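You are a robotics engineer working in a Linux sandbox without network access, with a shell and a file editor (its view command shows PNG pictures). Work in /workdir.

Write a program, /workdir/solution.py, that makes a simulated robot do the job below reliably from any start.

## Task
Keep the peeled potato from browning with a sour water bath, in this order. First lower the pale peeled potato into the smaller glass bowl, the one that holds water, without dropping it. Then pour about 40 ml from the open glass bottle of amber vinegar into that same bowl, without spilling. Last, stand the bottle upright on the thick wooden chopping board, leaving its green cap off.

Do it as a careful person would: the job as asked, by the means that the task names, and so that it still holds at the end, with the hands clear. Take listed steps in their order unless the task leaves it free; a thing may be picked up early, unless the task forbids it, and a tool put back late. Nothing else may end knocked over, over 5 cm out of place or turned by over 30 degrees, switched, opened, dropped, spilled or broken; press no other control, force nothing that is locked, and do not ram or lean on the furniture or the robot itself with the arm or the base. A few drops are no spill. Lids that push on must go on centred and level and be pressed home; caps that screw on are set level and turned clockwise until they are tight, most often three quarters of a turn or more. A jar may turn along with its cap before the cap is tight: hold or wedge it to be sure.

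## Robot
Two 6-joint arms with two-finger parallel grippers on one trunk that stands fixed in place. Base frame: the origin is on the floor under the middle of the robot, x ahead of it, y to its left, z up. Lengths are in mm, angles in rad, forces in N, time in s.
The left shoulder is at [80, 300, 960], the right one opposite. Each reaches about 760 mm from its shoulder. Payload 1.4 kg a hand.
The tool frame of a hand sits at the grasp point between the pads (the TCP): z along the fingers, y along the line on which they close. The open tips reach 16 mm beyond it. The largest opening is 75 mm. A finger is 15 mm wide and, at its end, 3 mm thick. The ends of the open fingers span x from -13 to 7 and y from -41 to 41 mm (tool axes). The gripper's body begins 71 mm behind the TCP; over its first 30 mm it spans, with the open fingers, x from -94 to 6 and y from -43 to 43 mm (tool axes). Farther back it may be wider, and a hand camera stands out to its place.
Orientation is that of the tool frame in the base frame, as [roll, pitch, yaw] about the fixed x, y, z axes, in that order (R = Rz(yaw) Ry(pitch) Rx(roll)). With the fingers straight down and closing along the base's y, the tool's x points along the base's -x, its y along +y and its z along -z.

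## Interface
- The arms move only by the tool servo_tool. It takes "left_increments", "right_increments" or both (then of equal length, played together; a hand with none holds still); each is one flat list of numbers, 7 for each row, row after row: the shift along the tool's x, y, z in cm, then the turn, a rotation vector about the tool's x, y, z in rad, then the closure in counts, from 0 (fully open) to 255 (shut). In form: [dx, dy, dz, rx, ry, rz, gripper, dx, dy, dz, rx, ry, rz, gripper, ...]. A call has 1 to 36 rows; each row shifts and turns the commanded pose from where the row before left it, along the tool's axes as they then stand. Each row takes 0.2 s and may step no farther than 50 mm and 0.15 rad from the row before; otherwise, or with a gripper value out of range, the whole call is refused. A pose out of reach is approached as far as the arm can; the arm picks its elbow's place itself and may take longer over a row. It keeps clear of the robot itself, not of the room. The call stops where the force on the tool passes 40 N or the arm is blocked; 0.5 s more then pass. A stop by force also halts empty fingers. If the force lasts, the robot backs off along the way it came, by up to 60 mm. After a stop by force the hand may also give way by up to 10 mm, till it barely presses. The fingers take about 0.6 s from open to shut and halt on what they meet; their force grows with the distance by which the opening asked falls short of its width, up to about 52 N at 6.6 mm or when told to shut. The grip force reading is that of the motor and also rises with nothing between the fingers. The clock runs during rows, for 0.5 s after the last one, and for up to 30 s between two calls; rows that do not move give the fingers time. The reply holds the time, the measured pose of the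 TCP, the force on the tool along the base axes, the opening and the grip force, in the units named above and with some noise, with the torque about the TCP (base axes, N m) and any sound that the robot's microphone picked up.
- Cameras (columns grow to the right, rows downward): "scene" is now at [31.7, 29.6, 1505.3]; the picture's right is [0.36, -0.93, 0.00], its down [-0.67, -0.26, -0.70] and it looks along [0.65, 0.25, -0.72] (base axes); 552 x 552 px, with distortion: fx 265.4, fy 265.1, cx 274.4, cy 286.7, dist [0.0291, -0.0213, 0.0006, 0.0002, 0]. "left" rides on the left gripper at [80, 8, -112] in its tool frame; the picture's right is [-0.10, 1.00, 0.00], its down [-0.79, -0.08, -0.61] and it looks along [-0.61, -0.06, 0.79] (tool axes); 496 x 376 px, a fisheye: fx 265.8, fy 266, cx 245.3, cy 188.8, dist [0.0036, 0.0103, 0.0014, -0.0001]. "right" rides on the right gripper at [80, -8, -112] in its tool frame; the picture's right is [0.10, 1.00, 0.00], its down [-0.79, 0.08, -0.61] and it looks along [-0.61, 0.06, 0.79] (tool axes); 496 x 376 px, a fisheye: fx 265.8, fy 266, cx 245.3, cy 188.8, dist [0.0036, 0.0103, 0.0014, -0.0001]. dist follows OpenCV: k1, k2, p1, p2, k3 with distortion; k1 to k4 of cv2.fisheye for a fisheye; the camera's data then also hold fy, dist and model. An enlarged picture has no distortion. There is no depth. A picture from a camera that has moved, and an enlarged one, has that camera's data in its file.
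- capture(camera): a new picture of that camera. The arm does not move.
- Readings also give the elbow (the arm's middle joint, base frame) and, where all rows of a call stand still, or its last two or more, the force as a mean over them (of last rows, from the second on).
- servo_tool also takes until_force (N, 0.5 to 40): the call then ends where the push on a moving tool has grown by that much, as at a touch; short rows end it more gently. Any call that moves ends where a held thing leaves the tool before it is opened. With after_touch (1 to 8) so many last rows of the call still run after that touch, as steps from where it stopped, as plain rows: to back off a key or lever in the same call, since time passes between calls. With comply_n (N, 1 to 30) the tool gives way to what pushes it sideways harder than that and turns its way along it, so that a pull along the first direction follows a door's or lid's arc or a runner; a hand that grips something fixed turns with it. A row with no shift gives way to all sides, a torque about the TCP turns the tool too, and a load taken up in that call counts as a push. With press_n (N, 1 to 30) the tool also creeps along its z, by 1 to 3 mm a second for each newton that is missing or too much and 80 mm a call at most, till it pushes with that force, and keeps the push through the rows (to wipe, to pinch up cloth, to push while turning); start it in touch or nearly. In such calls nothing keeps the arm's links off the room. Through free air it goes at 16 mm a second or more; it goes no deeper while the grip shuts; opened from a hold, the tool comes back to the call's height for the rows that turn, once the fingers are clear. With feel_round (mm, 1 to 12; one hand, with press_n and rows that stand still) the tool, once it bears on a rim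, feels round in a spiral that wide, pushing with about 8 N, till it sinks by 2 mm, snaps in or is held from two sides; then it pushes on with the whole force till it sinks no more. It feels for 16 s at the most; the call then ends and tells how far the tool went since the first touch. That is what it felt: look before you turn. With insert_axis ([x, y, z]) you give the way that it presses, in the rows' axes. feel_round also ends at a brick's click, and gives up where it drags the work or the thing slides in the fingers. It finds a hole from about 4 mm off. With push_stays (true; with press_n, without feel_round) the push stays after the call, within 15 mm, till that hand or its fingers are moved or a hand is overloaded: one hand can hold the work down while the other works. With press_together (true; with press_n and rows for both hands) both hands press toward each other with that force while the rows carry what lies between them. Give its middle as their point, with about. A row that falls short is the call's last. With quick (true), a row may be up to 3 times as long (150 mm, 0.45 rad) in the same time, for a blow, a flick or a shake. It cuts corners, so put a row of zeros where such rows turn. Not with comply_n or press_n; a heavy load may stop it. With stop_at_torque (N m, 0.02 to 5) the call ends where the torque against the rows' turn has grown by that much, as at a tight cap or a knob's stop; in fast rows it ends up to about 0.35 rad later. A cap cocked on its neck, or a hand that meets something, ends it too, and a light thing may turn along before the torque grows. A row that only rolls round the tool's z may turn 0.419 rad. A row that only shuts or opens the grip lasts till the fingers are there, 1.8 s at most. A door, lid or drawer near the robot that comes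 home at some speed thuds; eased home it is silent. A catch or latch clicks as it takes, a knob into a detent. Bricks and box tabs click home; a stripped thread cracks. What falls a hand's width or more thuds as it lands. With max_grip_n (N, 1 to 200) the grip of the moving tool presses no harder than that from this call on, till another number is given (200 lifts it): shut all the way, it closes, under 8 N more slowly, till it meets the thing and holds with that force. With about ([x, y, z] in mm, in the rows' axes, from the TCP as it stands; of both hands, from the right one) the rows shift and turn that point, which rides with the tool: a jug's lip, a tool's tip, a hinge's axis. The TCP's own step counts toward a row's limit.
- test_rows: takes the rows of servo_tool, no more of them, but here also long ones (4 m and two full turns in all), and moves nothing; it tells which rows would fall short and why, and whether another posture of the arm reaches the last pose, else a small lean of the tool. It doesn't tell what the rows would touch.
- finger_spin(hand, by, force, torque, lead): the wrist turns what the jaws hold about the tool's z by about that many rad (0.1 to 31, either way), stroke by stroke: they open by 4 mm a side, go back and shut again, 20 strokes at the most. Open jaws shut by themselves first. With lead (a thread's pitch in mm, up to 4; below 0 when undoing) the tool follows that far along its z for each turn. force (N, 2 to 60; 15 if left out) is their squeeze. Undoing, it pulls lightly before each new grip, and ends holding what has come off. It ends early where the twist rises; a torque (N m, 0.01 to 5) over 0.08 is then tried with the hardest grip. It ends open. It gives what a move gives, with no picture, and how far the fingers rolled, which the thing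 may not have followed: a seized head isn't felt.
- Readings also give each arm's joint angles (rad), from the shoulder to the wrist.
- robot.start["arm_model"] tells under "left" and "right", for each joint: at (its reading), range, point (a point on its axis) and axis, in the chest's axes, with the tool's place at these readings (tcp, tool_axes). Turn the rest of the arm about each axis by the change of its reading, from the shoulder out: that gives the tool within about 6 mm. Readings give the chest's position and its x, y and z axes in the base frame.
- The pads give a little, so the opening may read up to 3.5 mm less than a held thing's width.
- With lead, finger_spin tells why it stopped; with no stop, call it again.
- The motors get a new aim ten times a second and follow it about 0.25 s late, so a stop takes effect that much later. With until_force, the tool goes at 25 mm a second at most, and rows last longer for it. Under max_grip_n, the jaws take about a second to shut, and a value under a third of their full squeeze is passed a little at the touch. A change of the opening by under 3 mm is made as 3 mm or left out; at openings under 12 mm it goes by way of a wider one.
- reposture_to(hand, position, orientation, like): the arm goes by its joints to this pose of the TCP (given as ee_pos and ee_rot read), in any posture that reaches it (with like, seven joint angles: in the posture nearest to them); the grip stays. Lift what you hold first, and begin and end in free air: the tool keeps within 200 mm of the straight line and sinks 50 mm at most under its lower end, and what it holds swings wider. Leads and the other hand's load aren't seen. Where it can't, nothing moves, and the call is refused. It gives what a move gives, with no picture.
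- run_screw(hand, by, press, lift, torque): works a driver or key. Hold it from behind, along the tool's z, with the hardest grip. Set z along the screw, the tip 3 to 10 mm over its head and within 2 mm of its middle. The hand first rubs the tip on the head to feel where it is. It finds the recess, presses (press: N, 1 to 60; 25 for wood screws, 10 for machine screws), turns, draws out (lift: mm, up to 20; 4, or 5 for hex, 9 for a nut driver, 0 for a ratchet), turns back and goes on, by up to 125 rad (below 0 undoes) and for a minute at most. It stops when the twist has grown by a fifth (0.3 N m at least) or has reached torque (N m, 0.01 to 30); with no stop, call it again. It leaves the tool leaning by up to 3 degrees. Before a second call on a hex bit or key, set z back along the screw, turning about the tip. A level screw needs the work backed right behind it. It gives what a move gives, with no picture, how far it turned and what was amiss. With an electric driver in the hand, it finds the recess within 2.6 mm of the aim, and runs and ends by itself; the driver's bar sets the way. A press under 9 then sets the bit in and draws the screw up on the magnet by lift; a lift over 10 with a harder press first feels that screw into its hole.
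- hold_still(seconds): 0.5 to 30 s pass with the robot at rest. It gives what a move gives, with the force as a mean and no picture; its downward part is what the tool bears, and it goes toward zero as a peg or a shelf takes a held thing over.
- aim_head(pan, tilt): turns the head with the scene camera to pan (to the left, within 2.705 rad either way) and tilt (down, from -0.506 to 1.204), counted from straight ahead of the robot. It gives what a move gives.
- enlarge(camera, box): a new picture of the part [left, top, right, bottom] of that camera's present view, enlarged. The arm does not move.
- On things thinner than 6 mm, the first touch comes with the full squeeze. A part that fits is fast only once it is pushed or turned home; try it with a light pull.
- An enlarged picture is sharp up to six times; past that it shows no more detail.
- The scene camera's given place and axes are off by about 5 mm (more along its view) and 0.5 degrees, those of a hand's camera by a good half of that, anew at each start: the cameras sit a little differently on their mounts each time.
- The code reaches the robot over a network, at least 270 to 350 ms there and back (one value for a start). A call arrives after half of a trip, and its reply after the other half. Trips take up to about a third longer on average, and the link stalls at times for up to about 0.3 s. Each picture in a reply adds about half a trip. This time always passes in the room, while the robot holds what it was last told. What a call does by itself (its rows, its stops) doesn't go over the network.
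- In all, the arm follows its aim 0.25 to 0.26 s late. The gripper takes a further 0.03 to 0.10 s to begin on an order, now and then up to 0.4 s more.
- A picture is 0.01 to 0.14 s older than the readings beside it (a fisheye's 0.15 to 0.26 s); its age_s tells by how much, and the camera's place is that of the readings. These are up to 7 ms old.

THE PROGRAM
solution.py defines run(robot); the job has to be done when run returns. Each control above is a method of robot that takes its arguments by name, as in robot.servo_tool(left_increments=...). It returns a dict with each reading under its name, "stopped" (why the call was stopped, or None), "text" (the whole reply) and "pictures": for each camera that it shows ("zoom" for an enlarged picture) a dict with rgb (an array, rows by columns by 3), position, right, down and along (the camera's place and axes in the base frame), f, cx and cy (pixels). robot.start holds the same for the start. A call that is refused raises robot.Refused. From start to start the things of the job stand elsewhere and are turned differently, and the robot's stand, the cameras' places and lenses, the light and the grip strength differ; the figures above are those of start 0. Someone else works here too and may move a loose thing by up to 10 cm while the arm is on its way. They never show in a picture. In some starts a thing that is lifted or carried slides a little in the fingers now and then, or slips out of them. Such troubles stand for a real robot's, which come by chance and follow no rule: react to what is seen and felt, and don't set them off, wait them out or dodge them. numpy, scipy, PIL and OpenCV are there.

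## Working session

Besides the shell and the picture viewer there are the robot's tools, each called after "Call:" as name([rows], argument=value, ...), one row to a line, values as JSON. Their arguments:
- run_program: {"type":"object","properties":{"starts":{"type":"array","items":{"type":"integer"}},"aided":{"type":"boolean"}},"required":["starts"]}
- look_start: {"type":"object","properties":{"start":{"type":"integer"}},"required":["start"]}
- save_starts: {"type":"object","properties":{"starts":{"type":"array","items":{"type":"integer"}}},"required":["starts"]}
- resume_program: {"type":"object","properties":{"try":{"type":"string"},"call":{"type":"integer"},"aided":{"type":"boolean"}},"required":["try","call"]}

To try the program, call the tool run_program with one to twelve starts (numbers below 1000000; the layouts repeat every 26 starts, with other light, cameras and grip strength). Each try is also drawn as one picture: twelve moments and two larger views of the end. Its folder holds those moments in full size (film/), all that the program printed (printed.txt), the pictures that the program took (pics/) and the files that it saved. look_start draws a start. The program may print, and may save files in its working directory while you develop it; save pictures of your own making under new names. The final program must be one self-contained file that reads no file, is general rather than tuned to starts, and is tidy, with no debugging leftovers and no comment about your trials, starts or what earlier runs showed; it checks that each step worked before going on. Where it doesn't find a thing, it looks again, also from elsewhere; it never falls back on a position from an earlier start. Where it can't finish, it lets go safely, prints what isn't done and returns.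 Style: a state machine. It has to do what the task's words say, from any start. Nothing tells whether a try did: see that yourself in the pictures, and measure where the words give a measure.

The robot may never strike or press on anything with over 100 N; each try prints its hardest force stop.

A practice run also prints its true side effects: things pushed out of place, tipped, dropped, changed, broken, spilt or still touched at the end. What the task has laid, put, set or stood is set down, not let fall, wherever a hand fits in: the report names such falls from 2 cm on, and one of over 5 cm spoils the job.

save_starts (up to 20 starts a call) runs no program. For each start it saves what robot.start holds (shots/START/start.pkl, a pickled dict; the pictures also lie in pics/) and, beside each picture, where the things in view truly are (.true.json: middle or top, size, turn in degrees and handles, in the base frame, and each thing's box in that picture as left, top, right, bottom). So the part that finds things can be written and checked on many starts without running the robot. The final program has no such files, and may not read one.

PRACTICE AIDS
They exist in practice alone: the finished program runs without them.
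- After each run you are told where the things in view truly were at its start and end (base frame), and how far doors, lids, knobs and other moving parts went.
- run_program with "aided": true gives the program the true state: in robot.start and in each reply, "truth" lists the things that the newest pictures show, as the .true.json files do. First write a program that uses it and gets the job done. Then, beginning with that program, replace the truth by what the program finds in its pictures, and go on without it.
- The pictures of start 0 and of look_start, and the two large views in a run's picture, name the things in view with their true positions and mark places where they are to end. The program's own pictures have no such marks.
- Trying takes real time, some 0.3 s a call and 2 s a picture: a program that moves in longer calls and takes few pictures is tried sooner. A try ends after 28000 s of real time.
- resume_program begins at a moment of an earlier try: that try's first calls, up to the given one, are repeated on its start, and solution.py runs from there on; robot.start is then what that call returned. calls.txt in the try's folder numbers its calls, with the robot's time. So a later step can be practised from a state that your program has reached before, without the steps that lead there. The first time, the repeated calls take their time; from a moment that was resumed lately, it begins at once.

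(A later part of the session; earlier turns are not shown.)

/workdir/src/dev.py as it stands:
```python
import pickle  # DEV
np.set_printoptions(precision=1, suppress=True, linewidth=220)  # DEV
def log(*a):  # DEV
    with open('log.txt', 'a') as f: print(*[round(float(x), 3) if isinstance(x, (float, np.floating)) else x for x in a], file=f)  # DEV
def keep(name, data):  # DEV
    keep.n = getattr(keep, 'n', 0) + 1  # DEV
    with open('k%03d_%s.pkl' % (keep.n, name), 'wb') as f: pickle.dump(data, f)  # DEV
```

```bash
cd /workdir; ls; wc -l src/*; cat build.sh; cat src/a_base.py
```

```text
build.sh
dbg
dv.py
kin.py
layouts.pkl
mont.py
pics
runs
shots
solution.py
src
start0
t1.py
t10.py
t11.py
t12.py
t13.py
t2.py
t3.py
t4.py
t5.py
t6.py
t7.py
t8.py
t9.py
tab.py
  248 src/a_base.py
  104 src/c_things.py
  255 src/d_vision.py
    7 src/dev.py
  105 src/e_register.py
  218 src/f_plan.py
  145 src/g_arm.py
   30 src/x1.py
   11 src/x2.py
  171 src/y_job.py
   33 src/z_x3.py
   38 src/z_x4.py
 1365 total
#!/bin/bash
cd /workdir; cat src/a_base.py src/dev.py src/[b-h]_*.py src/y_job.py "$@" > solution.py; python3 -m pyflakes solution.py 2>/dev/null | head; python3 -c "import ast;ast.parse(open('solution.py').read())"; wc -l solution.py
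import copy
import math

import cv2
import numpy as np
from scipy import ndimage
from scipy.optimize import least_squares
from scipy.spatial.transform import Rotation

UP = np.array([0.0, 0.0, 1.0])
FINGERS_DOWN = np.diag([-1.0, 1.0, -1.0])
OPEN, SHUT = 0, 255
rad, deg = np.radians, np.degrees


# ---------------------------------------------------------------- geometry

def norm(v):
    return float(np.linalg.norm(v))


def unit(v):
    v = np.asarray(v, float)
    return v / np.linalg.norm(v, axis=-1, keepdims=True)


def dot(a, b):
    return (a * b).sum(-1)


def turn(vector):
    return Rotation.from_rotvec(np.asarray(vector, float)).as_matrix()


def turn_vector(R):
    return Rotation.from_matrix(R).as_rotvec()


def heading(azimuth):
    return np.stack([np.cos(azimuth), np.sin(azimuth), 0.0 * azimuth], -1)


def hand_axes(azimuth, lean, roll=0.0):
    """Tool axes with the fingers leaning from straight down toward an azimuth."""
    angles = np.stack(np.broadcast_arrays(azimuth, -np.asarray(lean), -np.asarray(roll)), -1)
    return Rotation.from_euler("ZYZ", angles).as_matrix() @ FINGERS_DOWN


def euler_axes(yaw, pitch, tilt):
    """Tool axes turned from fingers-down: closing line tilted, then pitched about it, then yawed."""
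    return Rotation.from_euler("ZYX", np.stack([yaw, pitch, tilt], -1)).as_matrix() @ FINGERS_DOWN


def inverse(p, R):
    return -R.T @ p, R.T


def between(a, b, step=25.0, step_turn=0.1):
    """Poses on the straight way from pose a (left out) to pose b."""
    w = turn_vector(a[1].T @ b[1])
    n = max(1, math.ceil(norm(b[0] - a[0]) / step), math.ceil(norm(w) / step_turn))
    return [(a[0] + (b[0] - a[0]) * k / n, a[1] @ turn(w * k / n)) for k in range(1, n + 1)]


def through(poses, step=25.0, step_turn=0.1):
    """Poses on the straight ways through a list of poses, the first left out."""
    return [p for a, b in zip(poses, poses[1:]) for p in between(a, b, step, step_turn)]


def stacked(poses):
    return np.array([p for p, _ in poses]), np.array([R for _, R in poses])


class View:
    """A picture with its camera's lens and place."""

    def __init__(self, picture):
        self.rgb = picture["rgb"]
        self.height, self.width = self.rgb.shape[:2]
        self.origin = np.array(picture["position"], float)
        axes = np.column_stack([picture["right"], picture["down"], picture["along"]])
        self.axes = Rotation.from_matrix(axes).as_matrix()
        self.focal = np.array([picture["f"], picture.get("fy", picture["f"])], float)
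        self.centre = np.array([picture["cx"], picture["cy"]], float)
        self.dist = np.array(picture.get("dist", np.zeros(5)), float)
        self.fisheye = picture.get("model") == "fisheye"

    def moved(self, p, R):
        view = copy.copy(self)
        view.origin, view.axes = p + R @ self.origin, R @ self.axes
        return view

    def nudged(self, shift, spin):
        """The same picture, with its camera shifted and turned in place."""
        return self.moved(self.origin + shift - turn(spin) @ self.origin, turn(spin))

    def box(self, points, margin):
        """The part of the picture, of the picture's own shape, that holds the points."""
        pixels, size = self.project(points).reshape(-1, 2), np.array([self.width, self.height])
        half = size / 2 * np.clip(((np.ptp(pixels, axis=0) + 2 * margin) / size).max(), 1 / 6, 1.0)
        middle = np.clip((pixels.min(0) + pixels.max(0)) / 2, half, size - half)
        return [int(round(v)) for v in (*(middle - half), *(middle + half))]

    def project(self, points):
        c = (np.asarray(points, float) - self.origin) @ self.axes
        k = self.dist
        if self.fisheye:
            r = np.maximum(np.hypot(c[..., 0], c[..., 1]), 1e-9)
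            t = np.arctan2(r, c[..., 2])
            t2 = np.minimum(t * t, 2.5)
            xy = c[..., :2] * (t * (1 + t2 * (k[0] + t2 * (k[1] + t2 * (k[2] + t2 * k[3])))) / r)[..., None]
        else:
            depth = np.maximum(c[..., 2], 1e-3)
            x, y = c[..., 0] / depth, c[..., 1] / depth
            r2 = np.minimum(x * x + y * y, 2.5)
            g = 1 + r2 * (k[0] + r2 * (k[1] + r2 * k[4]))
            xy = np.stack([x * g + 2 * k[2] * x * y + k[3] * (r2 + 2 * x * x),
                           y * g + k[2] * (r2 + 2 * y * y) + 2 * k[3] * x * y], -1)
        return xy * self.focal + self.centre

    def rays(self, pixels):
        pixels = np.asarray(pixels, float)
        xy = ((pixels - self.centre) / self.focal).reshape(-1, 1, 2)
        undistort = cv2.fisheye.undistortPoints if self.fisheye else cv2.undistortPoints
        xy = undistort(xy, np.eye(3), self.dist).reshape(pixels.shape)
        return unit(np.concatenate([xy, np.ones(xy.shape[:-1] + (1,))], -1)) @ self.axes.T

    def on_level(self, pixels, z):
        d = self.rays(pixels)
        return self.origin + d * ((z - self.origin[2]) / d[..., 2])[..., None]

    def shows(self, pixels, margin=0):
        return ((pixels >= margin) & (pixels <= np.array([self.width, self.height]) - 1 - margin)).all(-1)


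def sample(image, pixels):
    """The image's values at any array of pixel places."""
    flat = np.asarray(pixels, np.float32).reshape(-1, 2)
    count = len(flat)
    grid = np.resize(flat, (-(-count // 1024), 1024, 2))
    values = cv2.remap(image, grid, None, cv2.INTER_LINEAR, borderMode=cv2.BORDER_REPLICATE)
    return values.reshape((-1,) + image.shape[2:])[:count].reshape(pixels.shape[:-1] + image.shape[2:])


# ---------------------------------------------------------------- arms

class Kinematics:
    """One arm in closed form: a turning base, three parallel joints, a side swing and a roll."""

    def __init__(self, model, chest):
        used = [i for i, axis in enumerate(model["axis"]) if norm(axis) > 0.5]
        axis = unit(np.array(model["axis"])[used])
        point = np.array(model["point"])[used] + chest
        R = Rotation.from_matrix(np.array(model["tool_axes"]).T).as_matrix()
        wrist = point[5] + axis[5] * ((point[4] - point[5]) @ axis[5])
        self.wrist_in_tool = R.T @ (wrist - np.array(model["tcp"]) - chest)
        normal = axis[1]
        out = np.cross(normal, UP)
        links = np.array([point[2] - point[1], point[3] - point[2], wrist - point[3]])
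        self.base = np.append(point[0][:2], point[1][2])
        self.offset = (point[1] - point[0]) @ out
        self.lengths = np.linalg.norm(links, axis=1)
        slopes = np.arctan2(links @ out, links[:, 2]) % (2 * np.pi)
        slopes[0] = math.atan2(links[0] @ out, links[0][2])
        signs = np.sign([axis[0][2], 1, 1, 1, np.cross(axis[4], R[:, 2]) @ normal, axis[5] @ R[:, 2]])
        travel = (np.array(model["range"])[used].T - np.array(model["at"])[used]) * signs
        self.low, self.high = np.sort(self._angles(math.atan2(out[1], out[0]), slopes, normal, R) + travel, axis=0)
        self.high[2] = min(self.high[2], np.pi)
        self.low[2] = max(self.low[2], 0.25)

    @staticmethod
    def _angles(azimuth, slopes, normal, R):
        swing = np.arcsin(np.clip(dot(R[..., 2], normal), -1, 1))
        roll = np.arctan2(dot(R[..., 0], normal), dot(R[..., 1], normal))
        return np.stack([azimuth, slopes[0], slopes[1] - slopes[0], slopes[2] - slopes[1], swing, roll], -1)

    def angles(self, p, R):
        """Joint angles for tool poses. Out of reach, the elbow's angle turns negative."""
        upper, fore, last = self.lengths
        wrist = p + R @ self.wrist_in_tool - self.base
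        azimuth = np.arctan2(wrist[..., 1], wrist[..., 0])
        out = heading(azimuth)
        last_slope = np.arctan2(dot(R[..., 2], out), R[..., 2, 2]) % (2 * np.pi)
        ahead = dot(wrist, out) - self.offset - last * np.sin(last_slope)
        above = wrist[..., 2] - last * np.cos(last_slope)
        cosine = (ahead ** 2 + above ** 2 - upper ** 2 - fore ** 2) / (2 * upper * fore)
        bend = np.arccos(np.clip(cosine, -1, 1)) - np.maximum(cosine - 1, 0)
        slope = np.arctan2(ahead, above) - np.arctan2(fore * np.sin(bend), upper + fore * np.cos(bend))
        return self._angles(azimuth, (slope, slope + bend, last_slope), np.cross(UP, out), R)

    def chain(self, angles):
        """For joint angles: a point on each joint's axis, these axes, and the tool's pose."""
        out = heading(angles[..., 0])
        normal = np.cross(UP, out)
        slopes = np.cumsum(angles[..., 1:4], -1)[..., None]
        links = out[..., None, :] * np.sin(slopes) + UP * np.cos(slopes)
        points = [self.base + 0 * out, self.base + self.offset * out]
        for k in range(3):
            points.append(points[-1] + self.lengths[k] * links[..., k, :])
        last, swing, roll = links[..., 2, :], angles[..., 4:5], angles[..., 5:6]
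        z, y = last * np.cos(swing) + normal * np.sin(swing), normal * np.cos(swing) - last * np.sin(swing)
        x = np.cross(y, z)
        R = np.stack([x * np.cos(roll) + y * np.sin(roll), y * np.cos(roll) - x * np.sin(roll), z], -1)
        axes = [UP + 0 * out, normal, normal, normal, np.cross(last, normal), z]
        return np.stack(points + points[-1:], -2), np.stack(axes, -2), (points[-1] - R @ self.wrist_in_tool, R)

    def twists(self, p, R):
        """How each joint, and a shift of the whole arm, moves (upper rows) and turns (lower rows) the tool."""
        points, axes, _ = self.chain(self.angles(p, R))
        return np.block([[np.cross(axes, p - points).T, np.eye(3)], [axes.T, np.zeros((3, 3))]])


class Offsets:
    """Kalman estimate of how far an arm truly is from its readings: an offset at each joint and at its foot."""

    def __init__(self, kinematics):
        self.kinematics = kinematics
        self.values = np.zeros(9)
        self.covariance = np.diag([0.03] * 6 + [8.0] * 3) ** 2
        self.joints = None

    def true_pose(self, p, R):
        error = self.kinematics.twists(p, R) @ self.values
        return p + error[:3], turn(error[3:]) @ R

    def read_pose(self, p, R):
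        read = (p, R)
        for _ in range(3):
            error = self.kinematics.twists(*read) @ self.values
            read = (p - error[:3], turn(-error[3:]) @ R)
        return read

    def room(self, angles):
        """How far true joint angles stay from the joints' ends."""
        read = angles - self.values[:6]
        return np.minimum(read - self.kinematics.low, self.kinematics.high - read).min(-1)

    def learn(self, read, point, shift, spin, information):
        """Take in that a point riding with the hand truly lies shifted, and the hand turned, by so much more."""
        joints = self.kinematics.angles(*read)
        if self.joints is not None:
            drift = min(norm(joints - self.joints), 1.5) + 0.05
            self.covariance = self.covariance + drift * np.diag([0.006] * 6 + [2.0] * 3) ** 2
        self.joints = joints
        twists = self.kinematics.twists(*read)
        twists[:3] += np.cross(twists[3:].T, point - self.true_pose(*read)[0]).T
        self.covariance = np.linalg.inv(np.linalg.inv(self.covariance) + twists.T @ information @ twists)
        self.values = self.values + self.covariance @ twists.T @ information @ np.append(shift, spin)
```

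```bash
cd /workdir; cat src/c_things.py src/dev.py src/g_arm.py
```

```text
# ---------------------------------------------------------------- the things, in mm

TABLE_TOP, BOARD_TOP = 921.0, 960.0
BOARD_HALF = np.array([214.5, 220.0])
BOWL_RADIUS, BOWL_HEIGHT, BOWL_FOOT_RADIUS, BOWL_FLOOR = 97.5, 86.0, 84.0, 5.0
POTATO_HALF = np.array([54.0, 27.0, 23.5])
BOTTLE_RADIUS, BOTTLE_HEIGHT, BOTTLE_WALL, BOTTLE_FLOOR = 33.0, 233.0, 3.0, 6.0
BOTTLE_PROFILE = np.array([[0, 29.0], [2, 31.4], [6, 32.8], [126, 32.9], [133, 32.5], [142, 30.6], [162, 24.0],
                           [182, 16.6], [192, 13.7], [200, 12.7], [233, 12.9]])
RING_HEIGHT, RING_RADIUS, LABEL_TOP = 215.0, 15.2, 122.5


def bottle_radius(z):
    return np.interp(z, *BOTTLE_PROFILE.T)


def circle(centre, radius, count=24):
    angles = np.linspace(0, 2 * np.pi, count, endpoint=False)
    return np.asarray(centre)[..., None, :] + radius * np.stack([np.cos(angles), np.sin(angles), 0 * angles], -1)


class Board:
    def __init__(self, x, y, yaw):
        self.centre, self.axes = np.array([x, y, BOARD_TOP]), turn(UP * yaw)

    def outside(self, points):
        """How far points lie outside the board's outline; negative inside."""
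        over = np.abs(((points - self.centre) @ self.axes)[..., :2]) - BOARD_HALF
        return np.linalg.norm(np.maximum(over, 0), axis=-1) + np.minimum(over.max(-1), 0)

    def put(self, points):
        """The places under the points, on the board or on the table."""
        level = np.where(self.outside(points) < 0, BOARD_TOP, TABLE_TOP)
        return np.concatenate([points[..., :2], level[..., None]], -1)

    def distance(self, points):
        side, above = self.outside(points), points[..., 2] - BOARD_TOP
        return np.hypot(np.maximum(side, 0), np.maximum(above, 0)) + np.minimum(np.maximum(side, above), 0)


class Bowl:
    def __init__(self, foot):
        self.foot = np.asarray(foot, float)
        self.rim = self.foot + BOWL_HEIGHT * UP

    def hull(self):
        return np.vstack([circle(self.foot, BOWL_FOOT_RADIUS), circle(self.rim, BOWL_RADIUS)])

    def distance(self, points):
        """Distance from the glass wall."""
        d = points - self.foot
        z = np.clip(d[..., 2], 0, BOWL_HEIGHT)
        wall = BOWL_FOOT_RADIUS + (BOWL_RADIUS - BOWL_FOOT_RADIUS) * z / BOWL_HEIGHT - 3.0
        return np.hypot(np.hypot(d[..., 0], d[..., 1]) - wall, d[..., 2] - z) - 3.0


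class Potato:
    def __init__(self, centre, axes):
        self.centre, self.axes = np.asarray(centre, float), axes
        self.yaw = math.atan2(axes[1, 0], axes[0, 0])

    def moved(self, p, R):
        return Potato(p + R @ self.centre, R @ self.axes)

    def balls(self):
        return np.array([[*(self.centre + s * self.axes[:, 0]), 28.0] for s in (-27.0, 0.0, 27.0)])

    def hull(self):
        shell = [circle(UP * math.sin(t), math.cos(t), 16) for t in (-1.2, -0.6, 0.0, 0.6, 1.2)]
        return self.centre + (np.vstack(shell) * POTATO_HALF) @ self.axes.T

    def distance(self, points):
        d = (points - self.centre) @ self.axes
        d[..., 0] = np.maximum(np.abs(d[..., 0]) - (POTATO_HALF[0] - POTATO_HALF[1]), 0)
        return np.linalg.norm(d, axis=-1) - POTATO_HALF[1]


class Bottle:
    def __init__(self, foot, axis=UP):
        self.foot, self.axis = np.asarray(foot, float), unit(axis)

    def at(self, height):
        return self.foot + height * self.axis

    def moved(self, p, R):
        return Bottle(p + R @ self.foot, R @ self.axis)

    def balls(self):
        rim = self.hull()[:12:2]
        body = [[*self.at(z), bottle_radius(z) + 2.0] for z in (35.0, 60.0, 85.0, 110.0, 130.0, 155.0, 175.0, 195.0, 220.0)]
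        return np.vstack([np.column_stack([rim, np.zeros(len(rim))]), body])

    def hull(self):
        axes = Rotation.align_vectors(self.axis, UP)[0].as_matrix()
        return self.foot + np.vstack([circle(z * UP, r + 2.0, 12) for z, r in BOTTLE_PROFILE[[0, 2, 4, -1]]]) @ axes.T

    def distance(self, points):
        d = points - self.foot
        along = d @ self.axis
        z = np.clip(along, 0, BOTTLE_HEIGHT)
        side = np.linalg.norm(d - along[..., None] * self.axis, axis=-1) - bottle_radius(z)
        return np.where(along == z, side, np.hypot(np.maximum(side, 0), along - z))
import pickle  # DEV
np.set_printoptions(precision=1, suppress=True, linewidth=220)  # DEV
def log(*a):  # DEV
    with open('log.txt', 'a') as f: print(*[round(float(x), 3) if isinstance(x, (float, np.floating)) else x for x in a], file=f)  # DEV
def keep(name, data):  # DEV
    keep.n = getattr(keep, 'n', 0) + 1  # DEV
    with open('k%03d_%s.pkl' % (keep.n, name), 'wb') as f: pickle.dump(data, f)  # DEV


# ---------------------------------------------------------------- the robot

class Setback(Exception):
    """A step did not work as planned."""


class Arm:
    """One arm: where it truly is, moves given as poses in the base frame, and its camera."""

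    ROW_TIME, MOST_ROWS = 0.2, 36

    def __init__(self, robot, side, scene):
        self.robot, self.side, self.scene = robot, side, scene
        self.outward = 1.0 if side == "left" else -1.0
        self.offsets = Offsets(Kinematics(robot.start["arm_model"][side], np.array(robot.start["chest position"])))
        self.planner = Planner(self.offsets, scene)
        self.grip, self.held, self.mount = OPEN, None, None
        self.read(robot.start)
        self.camera = View(robot.start["pictures"][side]).moved(*inverse(*self.reading))

    def read(self, reply):
        self.reading = (np.array(reply[self.side + "_ee_pos"], float),
                        Rotation.from_euler("xyz", reply[self.side + "_ee_rot"]).as_matrix())
        self.opening = reply[self.side + "_gripper_width"]
        self.stopped = reply["stopped"]
        self.reply = reply  # DEV

    @property
    def pose(self):
        return self.offsets.true_pose(*self.reading)

    def balls(self):
        return np.vstack([hand_balls(self.opening)] + ([self.held.balls()] if self.held else []))

    def hides(self, view):
        """Mask of the pixels of another camera's picture that this arm may cover."""
        mask = np.zeros((view.height, view.width), np.uint8)
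        for point, radius in zip(*self.planner.body(self.planner.angles(*self.pose), self.balls())):
            depth = (point - view.origin) @ view.axes[:, 2]
            if depth > 100.0:
                cv2.circle(mask, np.clip(view.project(point), -5000, 5000).astype(int).tolist(),
                           int((radius + 8.0) * view.focal[0] / depth), 1, -1)
        return mask > 0

    def play(self, poses, **options):
        """One row for each pose, counted from where the hand is read to be. False if it was stopped."""
        targets = [self.offsets.read_pose(*pose) for pose in poses]
        rows = [[*(R0.T @ (p1 - p0) / 10.0), *turn_vector(R0.T @ R1), self.grip]
                for (p0, R0), (p1, R1) in zip([self.reading] + targets, targets)]
        for first in range(0, len(rows), self.MOST_ROWS):
            flat = [float(v) for row in rows[first:first + self.MOST_ROWS] for v in row]
            self.read(self.robot.servo_tool(**{self.side + "_increments": flat}, **options))
            goal = poses[min(first + self.MOST_ROWS, len(poses)) - 1]  # DEV
            log('  move', self.side, len(flat) // 7, self.pose[0], 'err', self.pose[0] - goal[0], deg(turn_vector(self.pose[1] @ goal[1].T)), 'F', np.array(self.reply[self.side + '_contact_force']), 'w', self.opening, self.stopped, 't', self.reply['time_s'], [l for l in self.reply['text'].split('\n') if 'sound' in l or 'hear' in l])  # DEV
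            if self.stopped:
                log(self.reply['text'])  # DEV
                return False
        return True

    def glide(self, waypoints, speed=160.0, spin=0.55, **options):
        """Through the waypoints at the given pace (mm/s, rad/s), easing in and out."""
        dense = [self.pose] + through([self.pose] + list(waypoints), 4.0, 0.02)
        p, R = stacked(dense)
        turns = turn_vector(R[:-1].transpose(0, 2, 1) @ R[1:])
        steps = np.maximum(np.linalg.norm(np.diff(p, axis=0), axis=1) / speed, np.linalg.norm(turns, axis=1) / spin)
        clock = np.append(0.0, np.cumsum(steps + 1e-9))
        count = math.ceil(clock[-1] / self.ROW_TIME)
        count += 2 if count > 1 else 0
        pace = np.minimum(np.minimum(np.arange(1, count + 1), np.arange(count, 0, -1)), 3)
        places = np.interp(np.cumsum(pace) / pace.sum() * clock[-1], clock, np.arange(len(dense)))
        poses = []
        for place in places:
            k = min(int(place), len(dense) - 2)
            poses.append((p[k] + (p[k + 1] - p[k]) * (place - k), R[k] @ turn(turns[k] * (place - k))))
        return self.play(poses, **options)

    def go(self, waypoints, within=2.5, **pace):
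        """Glide, then make up for sag and friction until the last pose is read as reached."""
        p, R = waypoints[-1]
        moving = self.glide(waypoints, **pace)
        for _ in range(3):
            if not moving or norm(p - self.pose[0]) <= within and norm(turn_vector(self.pose[1].T @ R)) <= 0.008 * within:
                break
            moving = self.glide([(p, R)], speed=60.0, spin=0.2)
        if not moving or norm(p - self.pose[0]) > within + 15.0:
            raise Setback(f"the {self.side} arm did not get there ({self.stopped or 'it fell short'})")

    def travel(self, goal, within=4.0, **pace):
        """Go by a route that keeps clear of the scene, and keeps a held bottle upright."""
        upright = self.held.axis if isinstance(self.held, Bottle) else None
        route = self.planner.route(self.pose, goal, self.balls(), upright=upright)
        if route is None:
            raise Setback(f"the {self.side} arm found no free way")
        self.go(route, within, **pace)

    def set_grip(self, closure, rows=5, **options):
        self.grip = closure
        return self.play([self.pose] * rows, **options)

    def look(self, at=None):
        """The hand camera's picture, truly placed; enlarged round the points that are given."""
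        if at is None:
            view = View(self.robot.capture(camera=self.side)["pictures"][self.side])
            R = view.axes @ self.camera.axes.T
            self.reading = (view.origin - R @ self.camera.origin, R)
        else:
            box = self.camera.nudged(self.mount, np.zeros(3)).moved(*self.pose).box(at, 8)
            view = View(self.robot.enlarge(camera=self.side, box=box)["pictures"]["zoom"])
        view = view.moved(*inverse(*self.reading))
        if self.mount is None:
            self.mount = mount_shift(view)
        view = view.nudged(self.mount, np.zeros(3)).moved(*self.pose)
        keep(self.side, dict(view=vars(view), pose=self.pose, reading=self.reading, held=self.held and vars(self.held)))  # DEV
        return view

    def locate(self):
        """Look, and learn from the board's grain where the hand truly is. Gives the picture, and whether that worked."""
        view = self.look()
        found = locate_camera(view, self.scene)
        if found:
            in_hand = view.moved(*inverse(*self.pose))
            self.offsets.learn(self.reading, view.origin, *found)
            view = in_hand.moved(*self.pose)
        return view, found is not None


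class Head:
    """The head camera."""

    def __init__(self, robot):
        self.robot, self.aimed, self.view = robot, None, None

    def aim(self, pan, tilt):
        if self.aimed != (pan, tilt):
            self.robot.aim_head(pan=pan, tilt=tilt)
            self.aimed = (pan, tilt)
        self.view = View(self.robot.capture(camera="scene")["pictures"]["scene"])
        keep('head', dict(view=vars(self.view)))  # DEV

    def zoom(self, points):
        view = View(self.robot.enlarge(camera="scene", box=self.view.box(points, 4))["pictures"]["zoom"])
        keep('zoom', dict(view=vars(view)))  # DEV
        return view
```

```bash
cd /workdir; cat src/f_plan.py
```

```text
# ---------------------------------------------------------------- planning

class Scene:
    """What is known of the table."""

    def __init__(self):
        self.board = self.bowl = self.potato = self.bottle = None
        self.overview = self.open_wood = None

    def things(self):
        return [thing for thing in (self.bowl, self.potato, self.bottle) if thing]

    def distance(self, points, but=None):
        """Distance to the table, to the things on it, and to its ends, where the other kitchenware stands."""
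        ahead, left = np.moveaxis(((points - self.board.centre) @ self.board.axes)[..., :2], -1, 0)
        table = np.maximum(points[..., 2] - TABLE_TOP, -BOARD_HALF[0] - 40.0 - ahead)
        between_ends = np.minimum(BOARD_HALF[1] + 40.0 - left, points[..., 1] + 460.0)
        ends = np.maximum.reduce([between_ends, points[..., 2] - TABLE_TOP - 160.0, 330.0 - points[..., 0]])
        others = [thing.distance(points) for thing in self.things() + [self.board] if thing is not but]
        return np.minimum.reduce([table, ends] + others)


def hand_balls(opening):
    """Balls (x, y, z, radius; tool axes) that hold the fingers, the gripper's body and the camera."""
    h = opening / 2
    side = np.array([[4, h + 1, 14, 4], [-5, h + 1, 14, 4], [0, h + 5, -15, 9], [-22, h + 5, -15, 9],
                     [-4, h + 11, -58, 18], [-40, h + 11, -58, 18], [-75, h + 11, -60, 18],
                     [-4, 31, -84, 21], [-44, 31, -84, 21], [-84, 31, -84, 21], [83, 6, -122, 24]], float)
    middle = [[-44, 0, -115, 38], [-44, 0, -150, 38], [10, 0, -122, 16], [45, 0, -122, 16]]
    return np.vstack([side, side * [1, -1, 1, 1], middle])


def over(value, allowed):
    return np.maximum(value - allowed, 0.0)


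class Planner:
    """Searches poses and routes for one arm that keep within its joints' travel and clear of the scene."""

    UNFIT = 100.0

    def __init__(self, offsets, scene):
        self.offsets, self.kinematics, self.scene = offsets, offsets.kinematics, scene

    def angles(self, p, R):
        return self.kinematics.angles(p - self.offsets.values[6:], R)

    def body(self, angles, balls):
        """Middles and radii of balls that hold the forearm and wrist, with those that ride on the hand."""
        joints, axes, (p, R) = self.kinematics.chain(angles)
        elbow, knuckle, wrist = (joints[..., k, :] for k in (2, 3, 4))
        arm = np.stack([elbow, (3 * elbow + knuckle) / 4, (elbow + knuckle) / 2, (elbow + 3 * knuckle) / 4,
                        knuckle, wrist, wrist + 65.0 * axes[..., 4, :]], -2)
        points = np.concatenate([p[..., None, :] + balls[:, :3] @ np.swapaxes(R, -1, -2), arm], -2)
        return points + self.offsets.values[6:], np.append(balls[:, 3], [50.0, 45.0, 45.0, 45.0, 52.0, 45.0, 45.0])

    def clearance(self, angles, balls, but=None):
        """The least gap between the arm and the scene or the robot's trunk."""
        points, radii = self.body(angles, balls)
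        trunk = np.hypot(over(points[..., 0], 100.0), over(np.abs(points[..., 1]), 170.0))[..., :len(balls)]
        return np.minimum((self.scene.distance(points, but) - radii).min(-1), (trunk - balls[:, 3]).min(-1))

    def strain(self, poses, balls, but=None, gap=12.0):
        """Cost of batches of poses: it grows near the joints' ends and under the wanted gap."""
        angles = np.stack([self.angles(*pose) for pose in poses])
        room, clear = self.offsets.room(angles).min(0), self.clearance(angles, balls, but).min(0)
        return (3.0 * (over(0.2, room) / 0.16) ** 2 + 3.0 * (over(gap, clear) / gap) ** 2
                + self.UNFIT * ((room < 0.04) | (clear < 0.0)))

    def search(self, cost, bounds):
        """The parameters within bounds that cost least, and that cost; None where nothing fits."""
        low, high = np.array(bounds, float).T
        trials = np.random.default_rng(0).uniform(low, high, (2000, len(low)))
        found = [climb(lambda t: -cost(np.clip(t, low, high)), start, (high - low) / 10, 8, 60)
                 for start in trials[np.argsort(cost(trials))[:3]]]
        best, score = max(found, key=lambda f: f[1])
        log('plan', np.round(np.clip(best, low, high), 2).tolist(), -score)  # DEV
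        return (np.clip(best, low, high), -score) if -score < self.UNFIT / 2 else None

    def route(self, start, goal, balls, but=None, upright=None):
        """Poses from start to goal by the joints, bending round what is in the way; None if there is no way."""
        a, b = self.angles(*start), self.angles(*goal)
        t = np.linspace(0, 1, 25)[:, None]
        bumps = np.hstack([4 * t * (1 - t) ** 3 * 2.37, 4 * t ** 3 * (1 - t) * 2.37])
        ends = np.stack([a, b])
        wanted = np.interp(t[:, 0], [0, 0.3, 0.7, 1], np.insert(np.minimum(self.clearance(ends, balls, but), 25.0), 1, [25, 25]))
        least_room = min(0.04, self.offsets.room(ends).min())

        def paths(bends):
            return a + (b - a) * t + bumps @ bends.reshape(-1, 2, 6)

        def cost(bends):
            path = paths(bends)
            clear = self.clearance(path, balls, but)
            total = (over(wanted, clear) ** 2).mean(-1) / 10.0 + 4.0 * (bends ** 2).sum(-1)
            total += self.UNFIT * (clear < np.minimum(wanted - 2.0, 4.0)).any(-1)
            total += 2000.0 * over(least_room, self.offsets.room(path)).max(-1)
            if upright is not None:
                total += 500.0 * over(0.9, (self.kinematics.chain(path)[2][1] @ upright)[..., 2]).max(-1)
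            return total

        bends = np.zeros(12)
        for spread in (0.12, 0.25, 0.5):
            if cost(bends[None])[0] > (0.3 if spread < 0.2 else 20.0):
                bends = climb(lambda trials: -cost(trials), bends, np.full(12, spread), 8, 60)[0]
        log('route', cost(bends[None])[0], np.abs(bends).max())  # DEV
        if cost(bends[None])[0] >= self.UNFIT:
            return None
        p, R = self.kinematics.chain(paths(bends)[0])[2]
        return list(zip(p[1:-1] + self.offsets.values[6:], R[1:-1])) + [goal]

    def leaned(self, p, R, more):
        """Batches of poses with the fingers leaning more outward, as a wrist needs it higher up."""
        return p, turn(more[..., None] * unit(np.cross(p - self.kinematics.base, UP))) @ R

    def board_view(self, camera):
        """A pose well clear of everything, from which the hand camera looks steeply on open wood."""
        scene = self.scene
        wood = level_grid(scene.board.centre, 180.0, 60.0).reshape(-1, 3)
        wood = wood[scene.bowl.distance(wood + 40.0 * UP) > 15.0]

        def view(trials):
            return trials[..., :3], hand_axes(*trials.T[3:])

        def cost(trials):
            p, R = view(trials)
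            pixels = camera.project((wood - p[:, None]) @ R)
            steep = -unit(wood - (p + R @ camera.origin)[:, None])[..., 2]
            seen = (steep * camera.shows(pixels, 20) * (pixels[..., 1] < 230)).mean(-1)
            return self.strain([(p, R)], hand_balls(75.0) + [0, 0, 0, 35.0], gap=20.0) - 10.0 * seen + trials[:, 5] ** 2

        found = self.search(cost, [(280, 450), (-200, 400), (1040, 1160), (-1.2, 1.2), (0.1, 1.0), (-1.2, 1.2)])
        return found and view(found[0])

    def potato_grasp(self):
        """Poses for a grasp across the potato's long axis: short of it, on it, and lifted."""
        potato = self.scene.potato

        def poses(trials):
            side, skew, pitch, tilt, short, more = trials.T
            R = euler_axes(potato.yaw + np.pi * (side > 0) + skew, pitch, tilt)
            p = potato.centre - short[..., None] * R[..., 2]
            return [self.leaned(p - 60.0 * R[..., 2] + 15.0 * UP, R, more / 2), (p, R), self.leaned(p + 50.0 * UP, R, more)]

        def cost(trials):
            before, grasp, lifted = poses(trials)
            return (self.strain([grasp], hand_balls(75.0), potato, 5.0) + self.strain([before, lifted], hand_balls(75.0), potato)
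                    + ((trials[:, 1:] / [0.15, 0.7, 0.3, 8.0, 0.3]) ** 2).sum(-1))

        found = self.search(cost, [(-1, 1), (-0.45, 0.45), (-1.2, 1.2), (-0.6, 0.6), (-3, 9), (0, 0.4)])
        return found and poses(found[0])

    def potato_release(self, held, opening):
        """Poses that lay the held potato (given in tool axes) into the bowl: above it, and on its floor."""
        def poses(trials):
            R = euler_axes(*trials.T[:3])
            height = BOWL_FLOOR + np.linalg.norm((R @ held.axes)[..., 2, :] * POTATO_HALF, axis=-1)
            p = self.scene.bowl.foot + np.stack([trials[..., 3], trials[..., 4], height], -1) - R @ held.centre
            return [self.leaned(p + (BOWL_HEIGHT + 20.0) * UP, R, trials[..., 5]), (p, R)]

        def cost(trials):
            above, lying = poses(trials)
            slope = (lying[1] @ held.axes)[:, 2, 0]
            midway = self.leaned(lying[0] + 40.0 * UP, lying[1], 0.4 * trials[:, 5])
            return (self.strain([above, midway, lying], hand_balls(opening), self.scene.potato)
                    + (slope / 0.25) ** 2 + ((trials[:, 3:] / [14.0, 14.0, 0.3]) ** 2).sum(-1))

        found = self.search(cost, [(-np.pi, np.pi), (-1.1, 1.1), (-0.8, 0.8), (-16, 16), (-16, 16), (0, 0.5)])
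        return found and poses(found[0])

    def bottle_grasp(self):
        """The hand's axes, and the height on the bottle, for a grasp on its body from the side."""
        bottle = self.scene.bottle
        way = bottle.foot - self.kinematics.base

        def grasp(trials):
            return hand_axes(math.atan2(way[1], way[0]) + trials[..., 0], trials[..., 1]), trials[..., 2]

        def cost(trials):
            poses = [beside(bottle, *grasp(trials), back, up) for back, up in ((0, 0), (60, 0), (120, 10), (35, 50))]
            usual = (((trials - [0.0, rad(67.0), 98.0]) / [0.5, 0.06, 6.0]) ** 2).sum(-1)
            return self.strain(poses, hand_balls(75.0), bottle, 20.0) + usual

        found = self.search(cost, [(-1.2, 1.2), (rad(60.0), rad(76.0)), (90.0, 112.0)])
        return found and grasp(found[0])

    def pour(self, held, tilts):
        """A way to tip the held bottle over the bowl: a function from the tilt to the hand's pose."""
        level = upright_axes(held)
        pivot = held.at(100.0)

        def pose(trials, tilt):
            azimuth, side, aside, inset, height = trials.T
            way = heading(azimuth + np.where(side > 0, 1, -1) * (np.pi / 2 + aside))
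            place = self.scene.bowl.rim + height[..., None] * UP - way * (inset[..., None] + BOTTLE_HEIGHT - 100.0)
            R = turn(tilt * np.cross(UP, way)) @ turn(azimuth[..., None] * UP) @ level
            return place - R @ pivot, R

        def cost(trials):
            balls = np.vstack([hand_balls(2 * BOTTLE_RADIUS), held.balls()])
            return (self.strain([pose(trials, tilt) for tilt in tilts], balls, gap=15.0)
                    + (((trials[:, 2:] - [0.0, 10.0, 30.0]) / [0.25, 20.0, 40.0]) ** 2).sum(-1))

        found = self.search(cost, [(-1.5, 1.2), (-1, 1), (-0.6, 0.6), (0, 35), (30, 130)])
        return found and (lambda tilt: pose(found[0], tilt))


def beside(bottle, R, height, back=0.0, up=0.0):
    """The pose that grasps a standing bottle at that height, drawn back level and raised."""
    return bottle.foot + np.multiply.outer(height + up, UP) + 5.0 * R[..., 2] - back * unit(R[..., 2] * [1, 1, 0]), R


def upright_axes(held):
    """The hand's axes with the held bottle upright and the fingers toward the base's x."""
    left = unit(np.cross(held.axis, UP))
    return np.array([np.cross(left, held.axis), left, held.axis])
```

```bash
cd /workdir; cat src/y_job.py; cat src/z_x3.py
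```

```text
# ---------------------------------------------------------------- the job

class Job:
    """A state machine: each state does one step, checks it, and returns the next state."""

    HEAD_AIMS = ((0.1, 0.75), (0.3, 0.8), (-0.15, 0.75), (0.1, 0.55), (0.1, 0.95))

    def __init__(self, robot):
        self.robot, self.scene, self.head = robot, Scene(), Head(robot)
        self.left, self.right = Arm(robot, "left", self.scene), Arm(robot, "right", self.scene)

    # -- shared moves and looks

    @staticmethod
    def rest_pose(arm):
        return np.array([265.0, 480.0 * arm.outward, 1060.0]), hand_axes(0.6 * arm.outward, 0.3)

    def find_things(self):
        """Fill the scene from the head camera. Gives the names of the things that were not found."""
        scene, head = self.scene, self.head
        board = find_board(head.view)
        overview = board and head.zoom(level_grid(board.centre, 235.0, 470.0))
        board = board and refine_board(overview, board)
        if not board:
            return ["board"]
        bowl, bowl_seen = find_bowl(overview, board.centre, 170.0, np.zeros(overview.rgb.shape[:2], bool))
        potato, potato_seen = PotatoFinder(overview, board).search(board.centre, 300.0)
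        beside_board = board.centre - [0.0, 340.0, 0.0]
        aside = head.zoom([level_grid(beside_board * [1, 1, 0] + z * UP, 190.0, 380.0) for z in (TABLE_TOP, 1150.0)])
        if potato_seen < POTATO_SEEN:
            potato, potato_seen = PotatoFinder(aside, board).search(beside_board, 250.0)
        bottle = self.find_bottle(aside, board, beside_board) or self.find_bottle(overview, board, board.centre)
        scene.board, scene.bottle = board, bottle
        scene.bowl = bowl if bowl_seen > BOWL_SEEN else None
        scene.potato = potato if potato_seen > POTATO_SEEN else None
        scene.overview, scene.open_wood = overview, (~covered(overview, scene.things(), 4)).astype(np.float32)
        return [name for name in ("bowl", "potato", "bottle") if not getattr(scene, name)]

    def find_bottle(self, view, board, near):
        feet = board.put(level_grid(near, 260.0, 2.0).reshape(-1, 3))
        bottle = BottleFinder(view).search(feet)[0]
        bottle, ring, outline = BottleFinder(self.head.zoom(bottle.hull())).fit(bottle, 2.0, 0.01)
        log('bottle', bottle.foot, bottle.axis, ring, outline)  # DEV
        return Bottle(board.put(bottle.at(120.0))) if ring > RING_SEEN and outline > OUTLINE_SEEN else None

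    def calibrate(self, arm):
        """Learn where the arm truly is, from a view of the board taken well clear of everything."""
        pose = arm.planner.board_view(arm.camera)
        if pose is None:
            raise Setback(f"the {arm.side} hand has no view of the board")
        arm.travel(pose, 8.0)
        if not arm.locate()[1]:
            raise Setback(f"the {arm.side} hand's camera did not recognise the board")

    # -- states

    def clear_view(self):
        for arm in (self.left, self.right):
            p = arm.pose[0]
            raised = [(p + [-10.0, 0.0, 140.0], FINGERS_DOWN)] if p[2] < 1000.0 else []
            bend = (np.array([290.0, 400.0 * arm.outward, 1045.0]), hand_axes(0.3 * arm.outward, 0.2))
            arm.glide(raised + ([bend] if abs(p[1]) < 400.0 else []) + [self.rest_pose(arm)])
        return self.survey

    def survey(self):
        for aim in self.HEAD_AIMS:
            self.head.aim(*aim)
            missing = self.find_things()
            if not missing:
                break
        else:
            raise Setback("not found: " + ", ".join(missing))
        scene = self.scene
        if norm((scene.potato.centre - scene.bowl.foot)[:2]) > BOWL_FOOT_RADIUS - 20.0:
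            return self.pick_potato
        return self.pick_bottle

    def pick_potato(self):
        arm, scene = self.left, self.scene
        self.calibrate(arm)
        for _ in range(4):
            plan = arm.planner.potato_grasp()
            if plan is None:
                raise Setback("the potato is out of reach")
            before, grasp, lifted = plan
            planned = scene.potato
            arm.travel(before)
            if self.potato_stays(arm, planned):
                shift = scene.potato.centre - planned.centre
                arm.go([(grasp[0] + shift - 38.0 * grasp[1][:, 2], grasp[1])], speed=80.0)
                if self.potato_stays(arm, planned):
                    break
                arm.go([before], 6.0)
        else:
            raise Setback("the potato did not lie still")
        arm.go([(grasp[0] + scene.potato.centre - planned.centre, grasp[1])], 2.0, speed=60.0)
        arm.set_grip(SHUT, 7, max_grip_n=30.0)
        log('grip', arm.opening, arm.reply['left_finger_force'])  # DEV
        arm.held, scene.potato = scene.potato.moved(*inverse(*arm.pose)), None
        arm.go([lifted], 6.0, speed=80.0)
        if not 40.0 < arm.opening < 68.0:
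            raise Setback("the potato is not in the hand")
        return self.lower_potato

    def potato_stays(self, arm, planned):
        """Look at the potato from the hand; is it still about where the grasp was planned?"""
        view = arm.locate()[0]
        potato, seen = PotatoFinder(view, self.scene.board, own_fingers(view, arm)).search(planned.centre, 130.0)
        if seen < POTATO_SEEN:
            raise Setback("the hand's camera does not see the potato")
        log('potato at', potato.centre - planned.centre, deg(potato.yaw - planned.yaw))  # DEV
        self.scene.potato = potato
        return norm(potato.centre - planned.centre) < 12.0 and abs(math.sin(potato.yaw - planned.yaw)) < 0.2

    def lower_potato(self):
        arm, scene = self.left, self.scene
        plan = arm.planner.potato_release(arm.held, 72.0)
        if plan is None:
            raise Setback("the bowl is out of reach")
        above, lying = plan
        arm.travel(above, speed=120.0)
        arm.locate()
        view = self.head.zoom(scene.bowl.hull())
        log('bowl now', find_bowl(view, scene.bowl.foot, 110.0, arm.hides(view))[0].foot - scene.bowl.foot)  # DEV
        arm.go([(lying[0] + 15.0 * UP, lying[1])], speed=70.0)
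        arm.locate()
        arm.go([lying], 1.5, speed=30.0)
        arm.look()  # DEV
        arm.set_grip(12)
        arm.look()  # DEV
        arm.held, scene.potato = None, arm.held.moved(*arm.pose)
        arm.go([above], 8.0, speed=80.0)
        arm.set_grip(OPEN, 1)
        arm.travel(self.rest_pose(arm), 15.0)
        return self.survey

    def pick_bottle(self):
        arm, scene = self.left, self.scene
        plan = arm.planner.bottle_grasp()
        if plan is None:
            raise Setback("the bottle is out of reach")
        self.calibrate(arm)
        arm.travel(beside(scene.bottle, *plan, 120.0, 10.0))
        self.sight_bottle(arm, 7.0, 0.025)
        arm.go([beside(scene.bottle, *plan, 60.0)], 2.0, speed=80.0)
        self.sight_bottle(arm, 2.5, 0.01)
        arm.go([beside(scene.bottle, *plan, 28.0)], 1.5, speed=50.0)
        arm.look()  # DEV
        arm.go([beside(scene.bottle, *plan)], 2.0, speed=50.0)
        arm.look()  # DEV
        arm.set_grip(SHUT, 7, max_grip_n=200.0)
        log('grip', arm.opening, arm.reply['left_finger_force'])  # DEV
        bottle = scene.bottle
        arm.held, scene.bottle = bottle.moved(*inverse(*arm.pose)), None
        arm.look()  # DEV
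        arm.go([beside(bottle, *plan, 0.0, 20.0), beside(bottle, *plan, 35.0, 50.0)], 5.0, speed=60.0)
        return self.pour

    def sight_bottle(self, arm, shift, tilt):
        """Fit the standing bottle in the hand's picture: that tells its place, and the hand's height and tilt."""
        scene, view = self.scene, arm.look()
        bottle, ring, outline = BottleFinder(view, own_fingers(view, arm)).fit(scene.bottle, shift, tilt)
        log('sight', bottle.at(100) - scene.bottle.at(100), deg(bottle.axis[:2]), ring, outline)  # DEV
        if outline < OUTLINE_SEEN:
            raise Setback("the bottle is not where it was")
        in_hand = bottle.moved(*inverse(*arm.pose))
        arm.offsets.learn(arm.reading, bottle.at(100.0), (scene.bottle.foot - bottle.foot) * UP, np.cross(bottle.axis, UP),
                          np.diag([0.0, 0.0, 1 / 3.0, 1 / 0.015, 1 / 0.015, 0.0]) ** 2)
        scene.bottle = Bottle(scene.board.put(in_hand.moved(*arm.pose).at(100.0)))

    def pour(self):
        arm, scene = self.left, self.scene
        arm.look()
        tipped = arm.planner.pour(arm.held, rad([0, 30, 55, 75, 92]))
        arm.travel(tipped(0.0), speed=110.0)
        keep('state', dict(offsets=arm.offsets.values, cov=arm.offsets.covariance, mount=arm.mount, held=vars(arm.held), bowl=scene.bowl.foot, board=scene.board.centre, poses=[tipped(rad(t)) for t in range(0, 100)]))
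        def shoulder():
            b = arm.held.moved(*arm.pose)
            return Bottle(b.foot, b.axis).hull()[24:36].tolist() + [b.at(105), b.at(175)]
        arm.look(); arm.look(shoulder())
        for a, b in ((0, 30), (30, 70), (70, 76), (76, 79), (79, 82), (82, 84)):
            arm.go([tipped(rad(t)) for t in np.linspace(a, b, 6)[1:]], spin=0.4 if b < 75 else 0.1)
            r = self.robot.hold_still(seconds=2.0); log('tilt', b, r['text'][-300:] if b == 84 else [l for l in r['text'].split('\n') if 'sound' in l])
            arm.look()
            if b == 30: arm.look(shoulder())
            else: self.head.zoom(np.vstack([scene.bowl.hull(), arm.held.moved(*arm.pose).hull()]))
        arm.go([tipped(rad(t)) for t in np.linspace(84, 30, 9)[1:]])
        arm.look(); arm.look(shoulder())
        arm.go([tipped(rad(t)) for t in np.linspace(30, 0, 6)[1:]])
        arm.look(); arm.look(shoulder())
        return None


def run(robot):
    job = Job(robot)
    state = job.clear_view
    while state:
        log('STATE', state.__name__)
        try:
            state = state()
        except Setback as e:
            log('SETBACK', e); print(e); break
```

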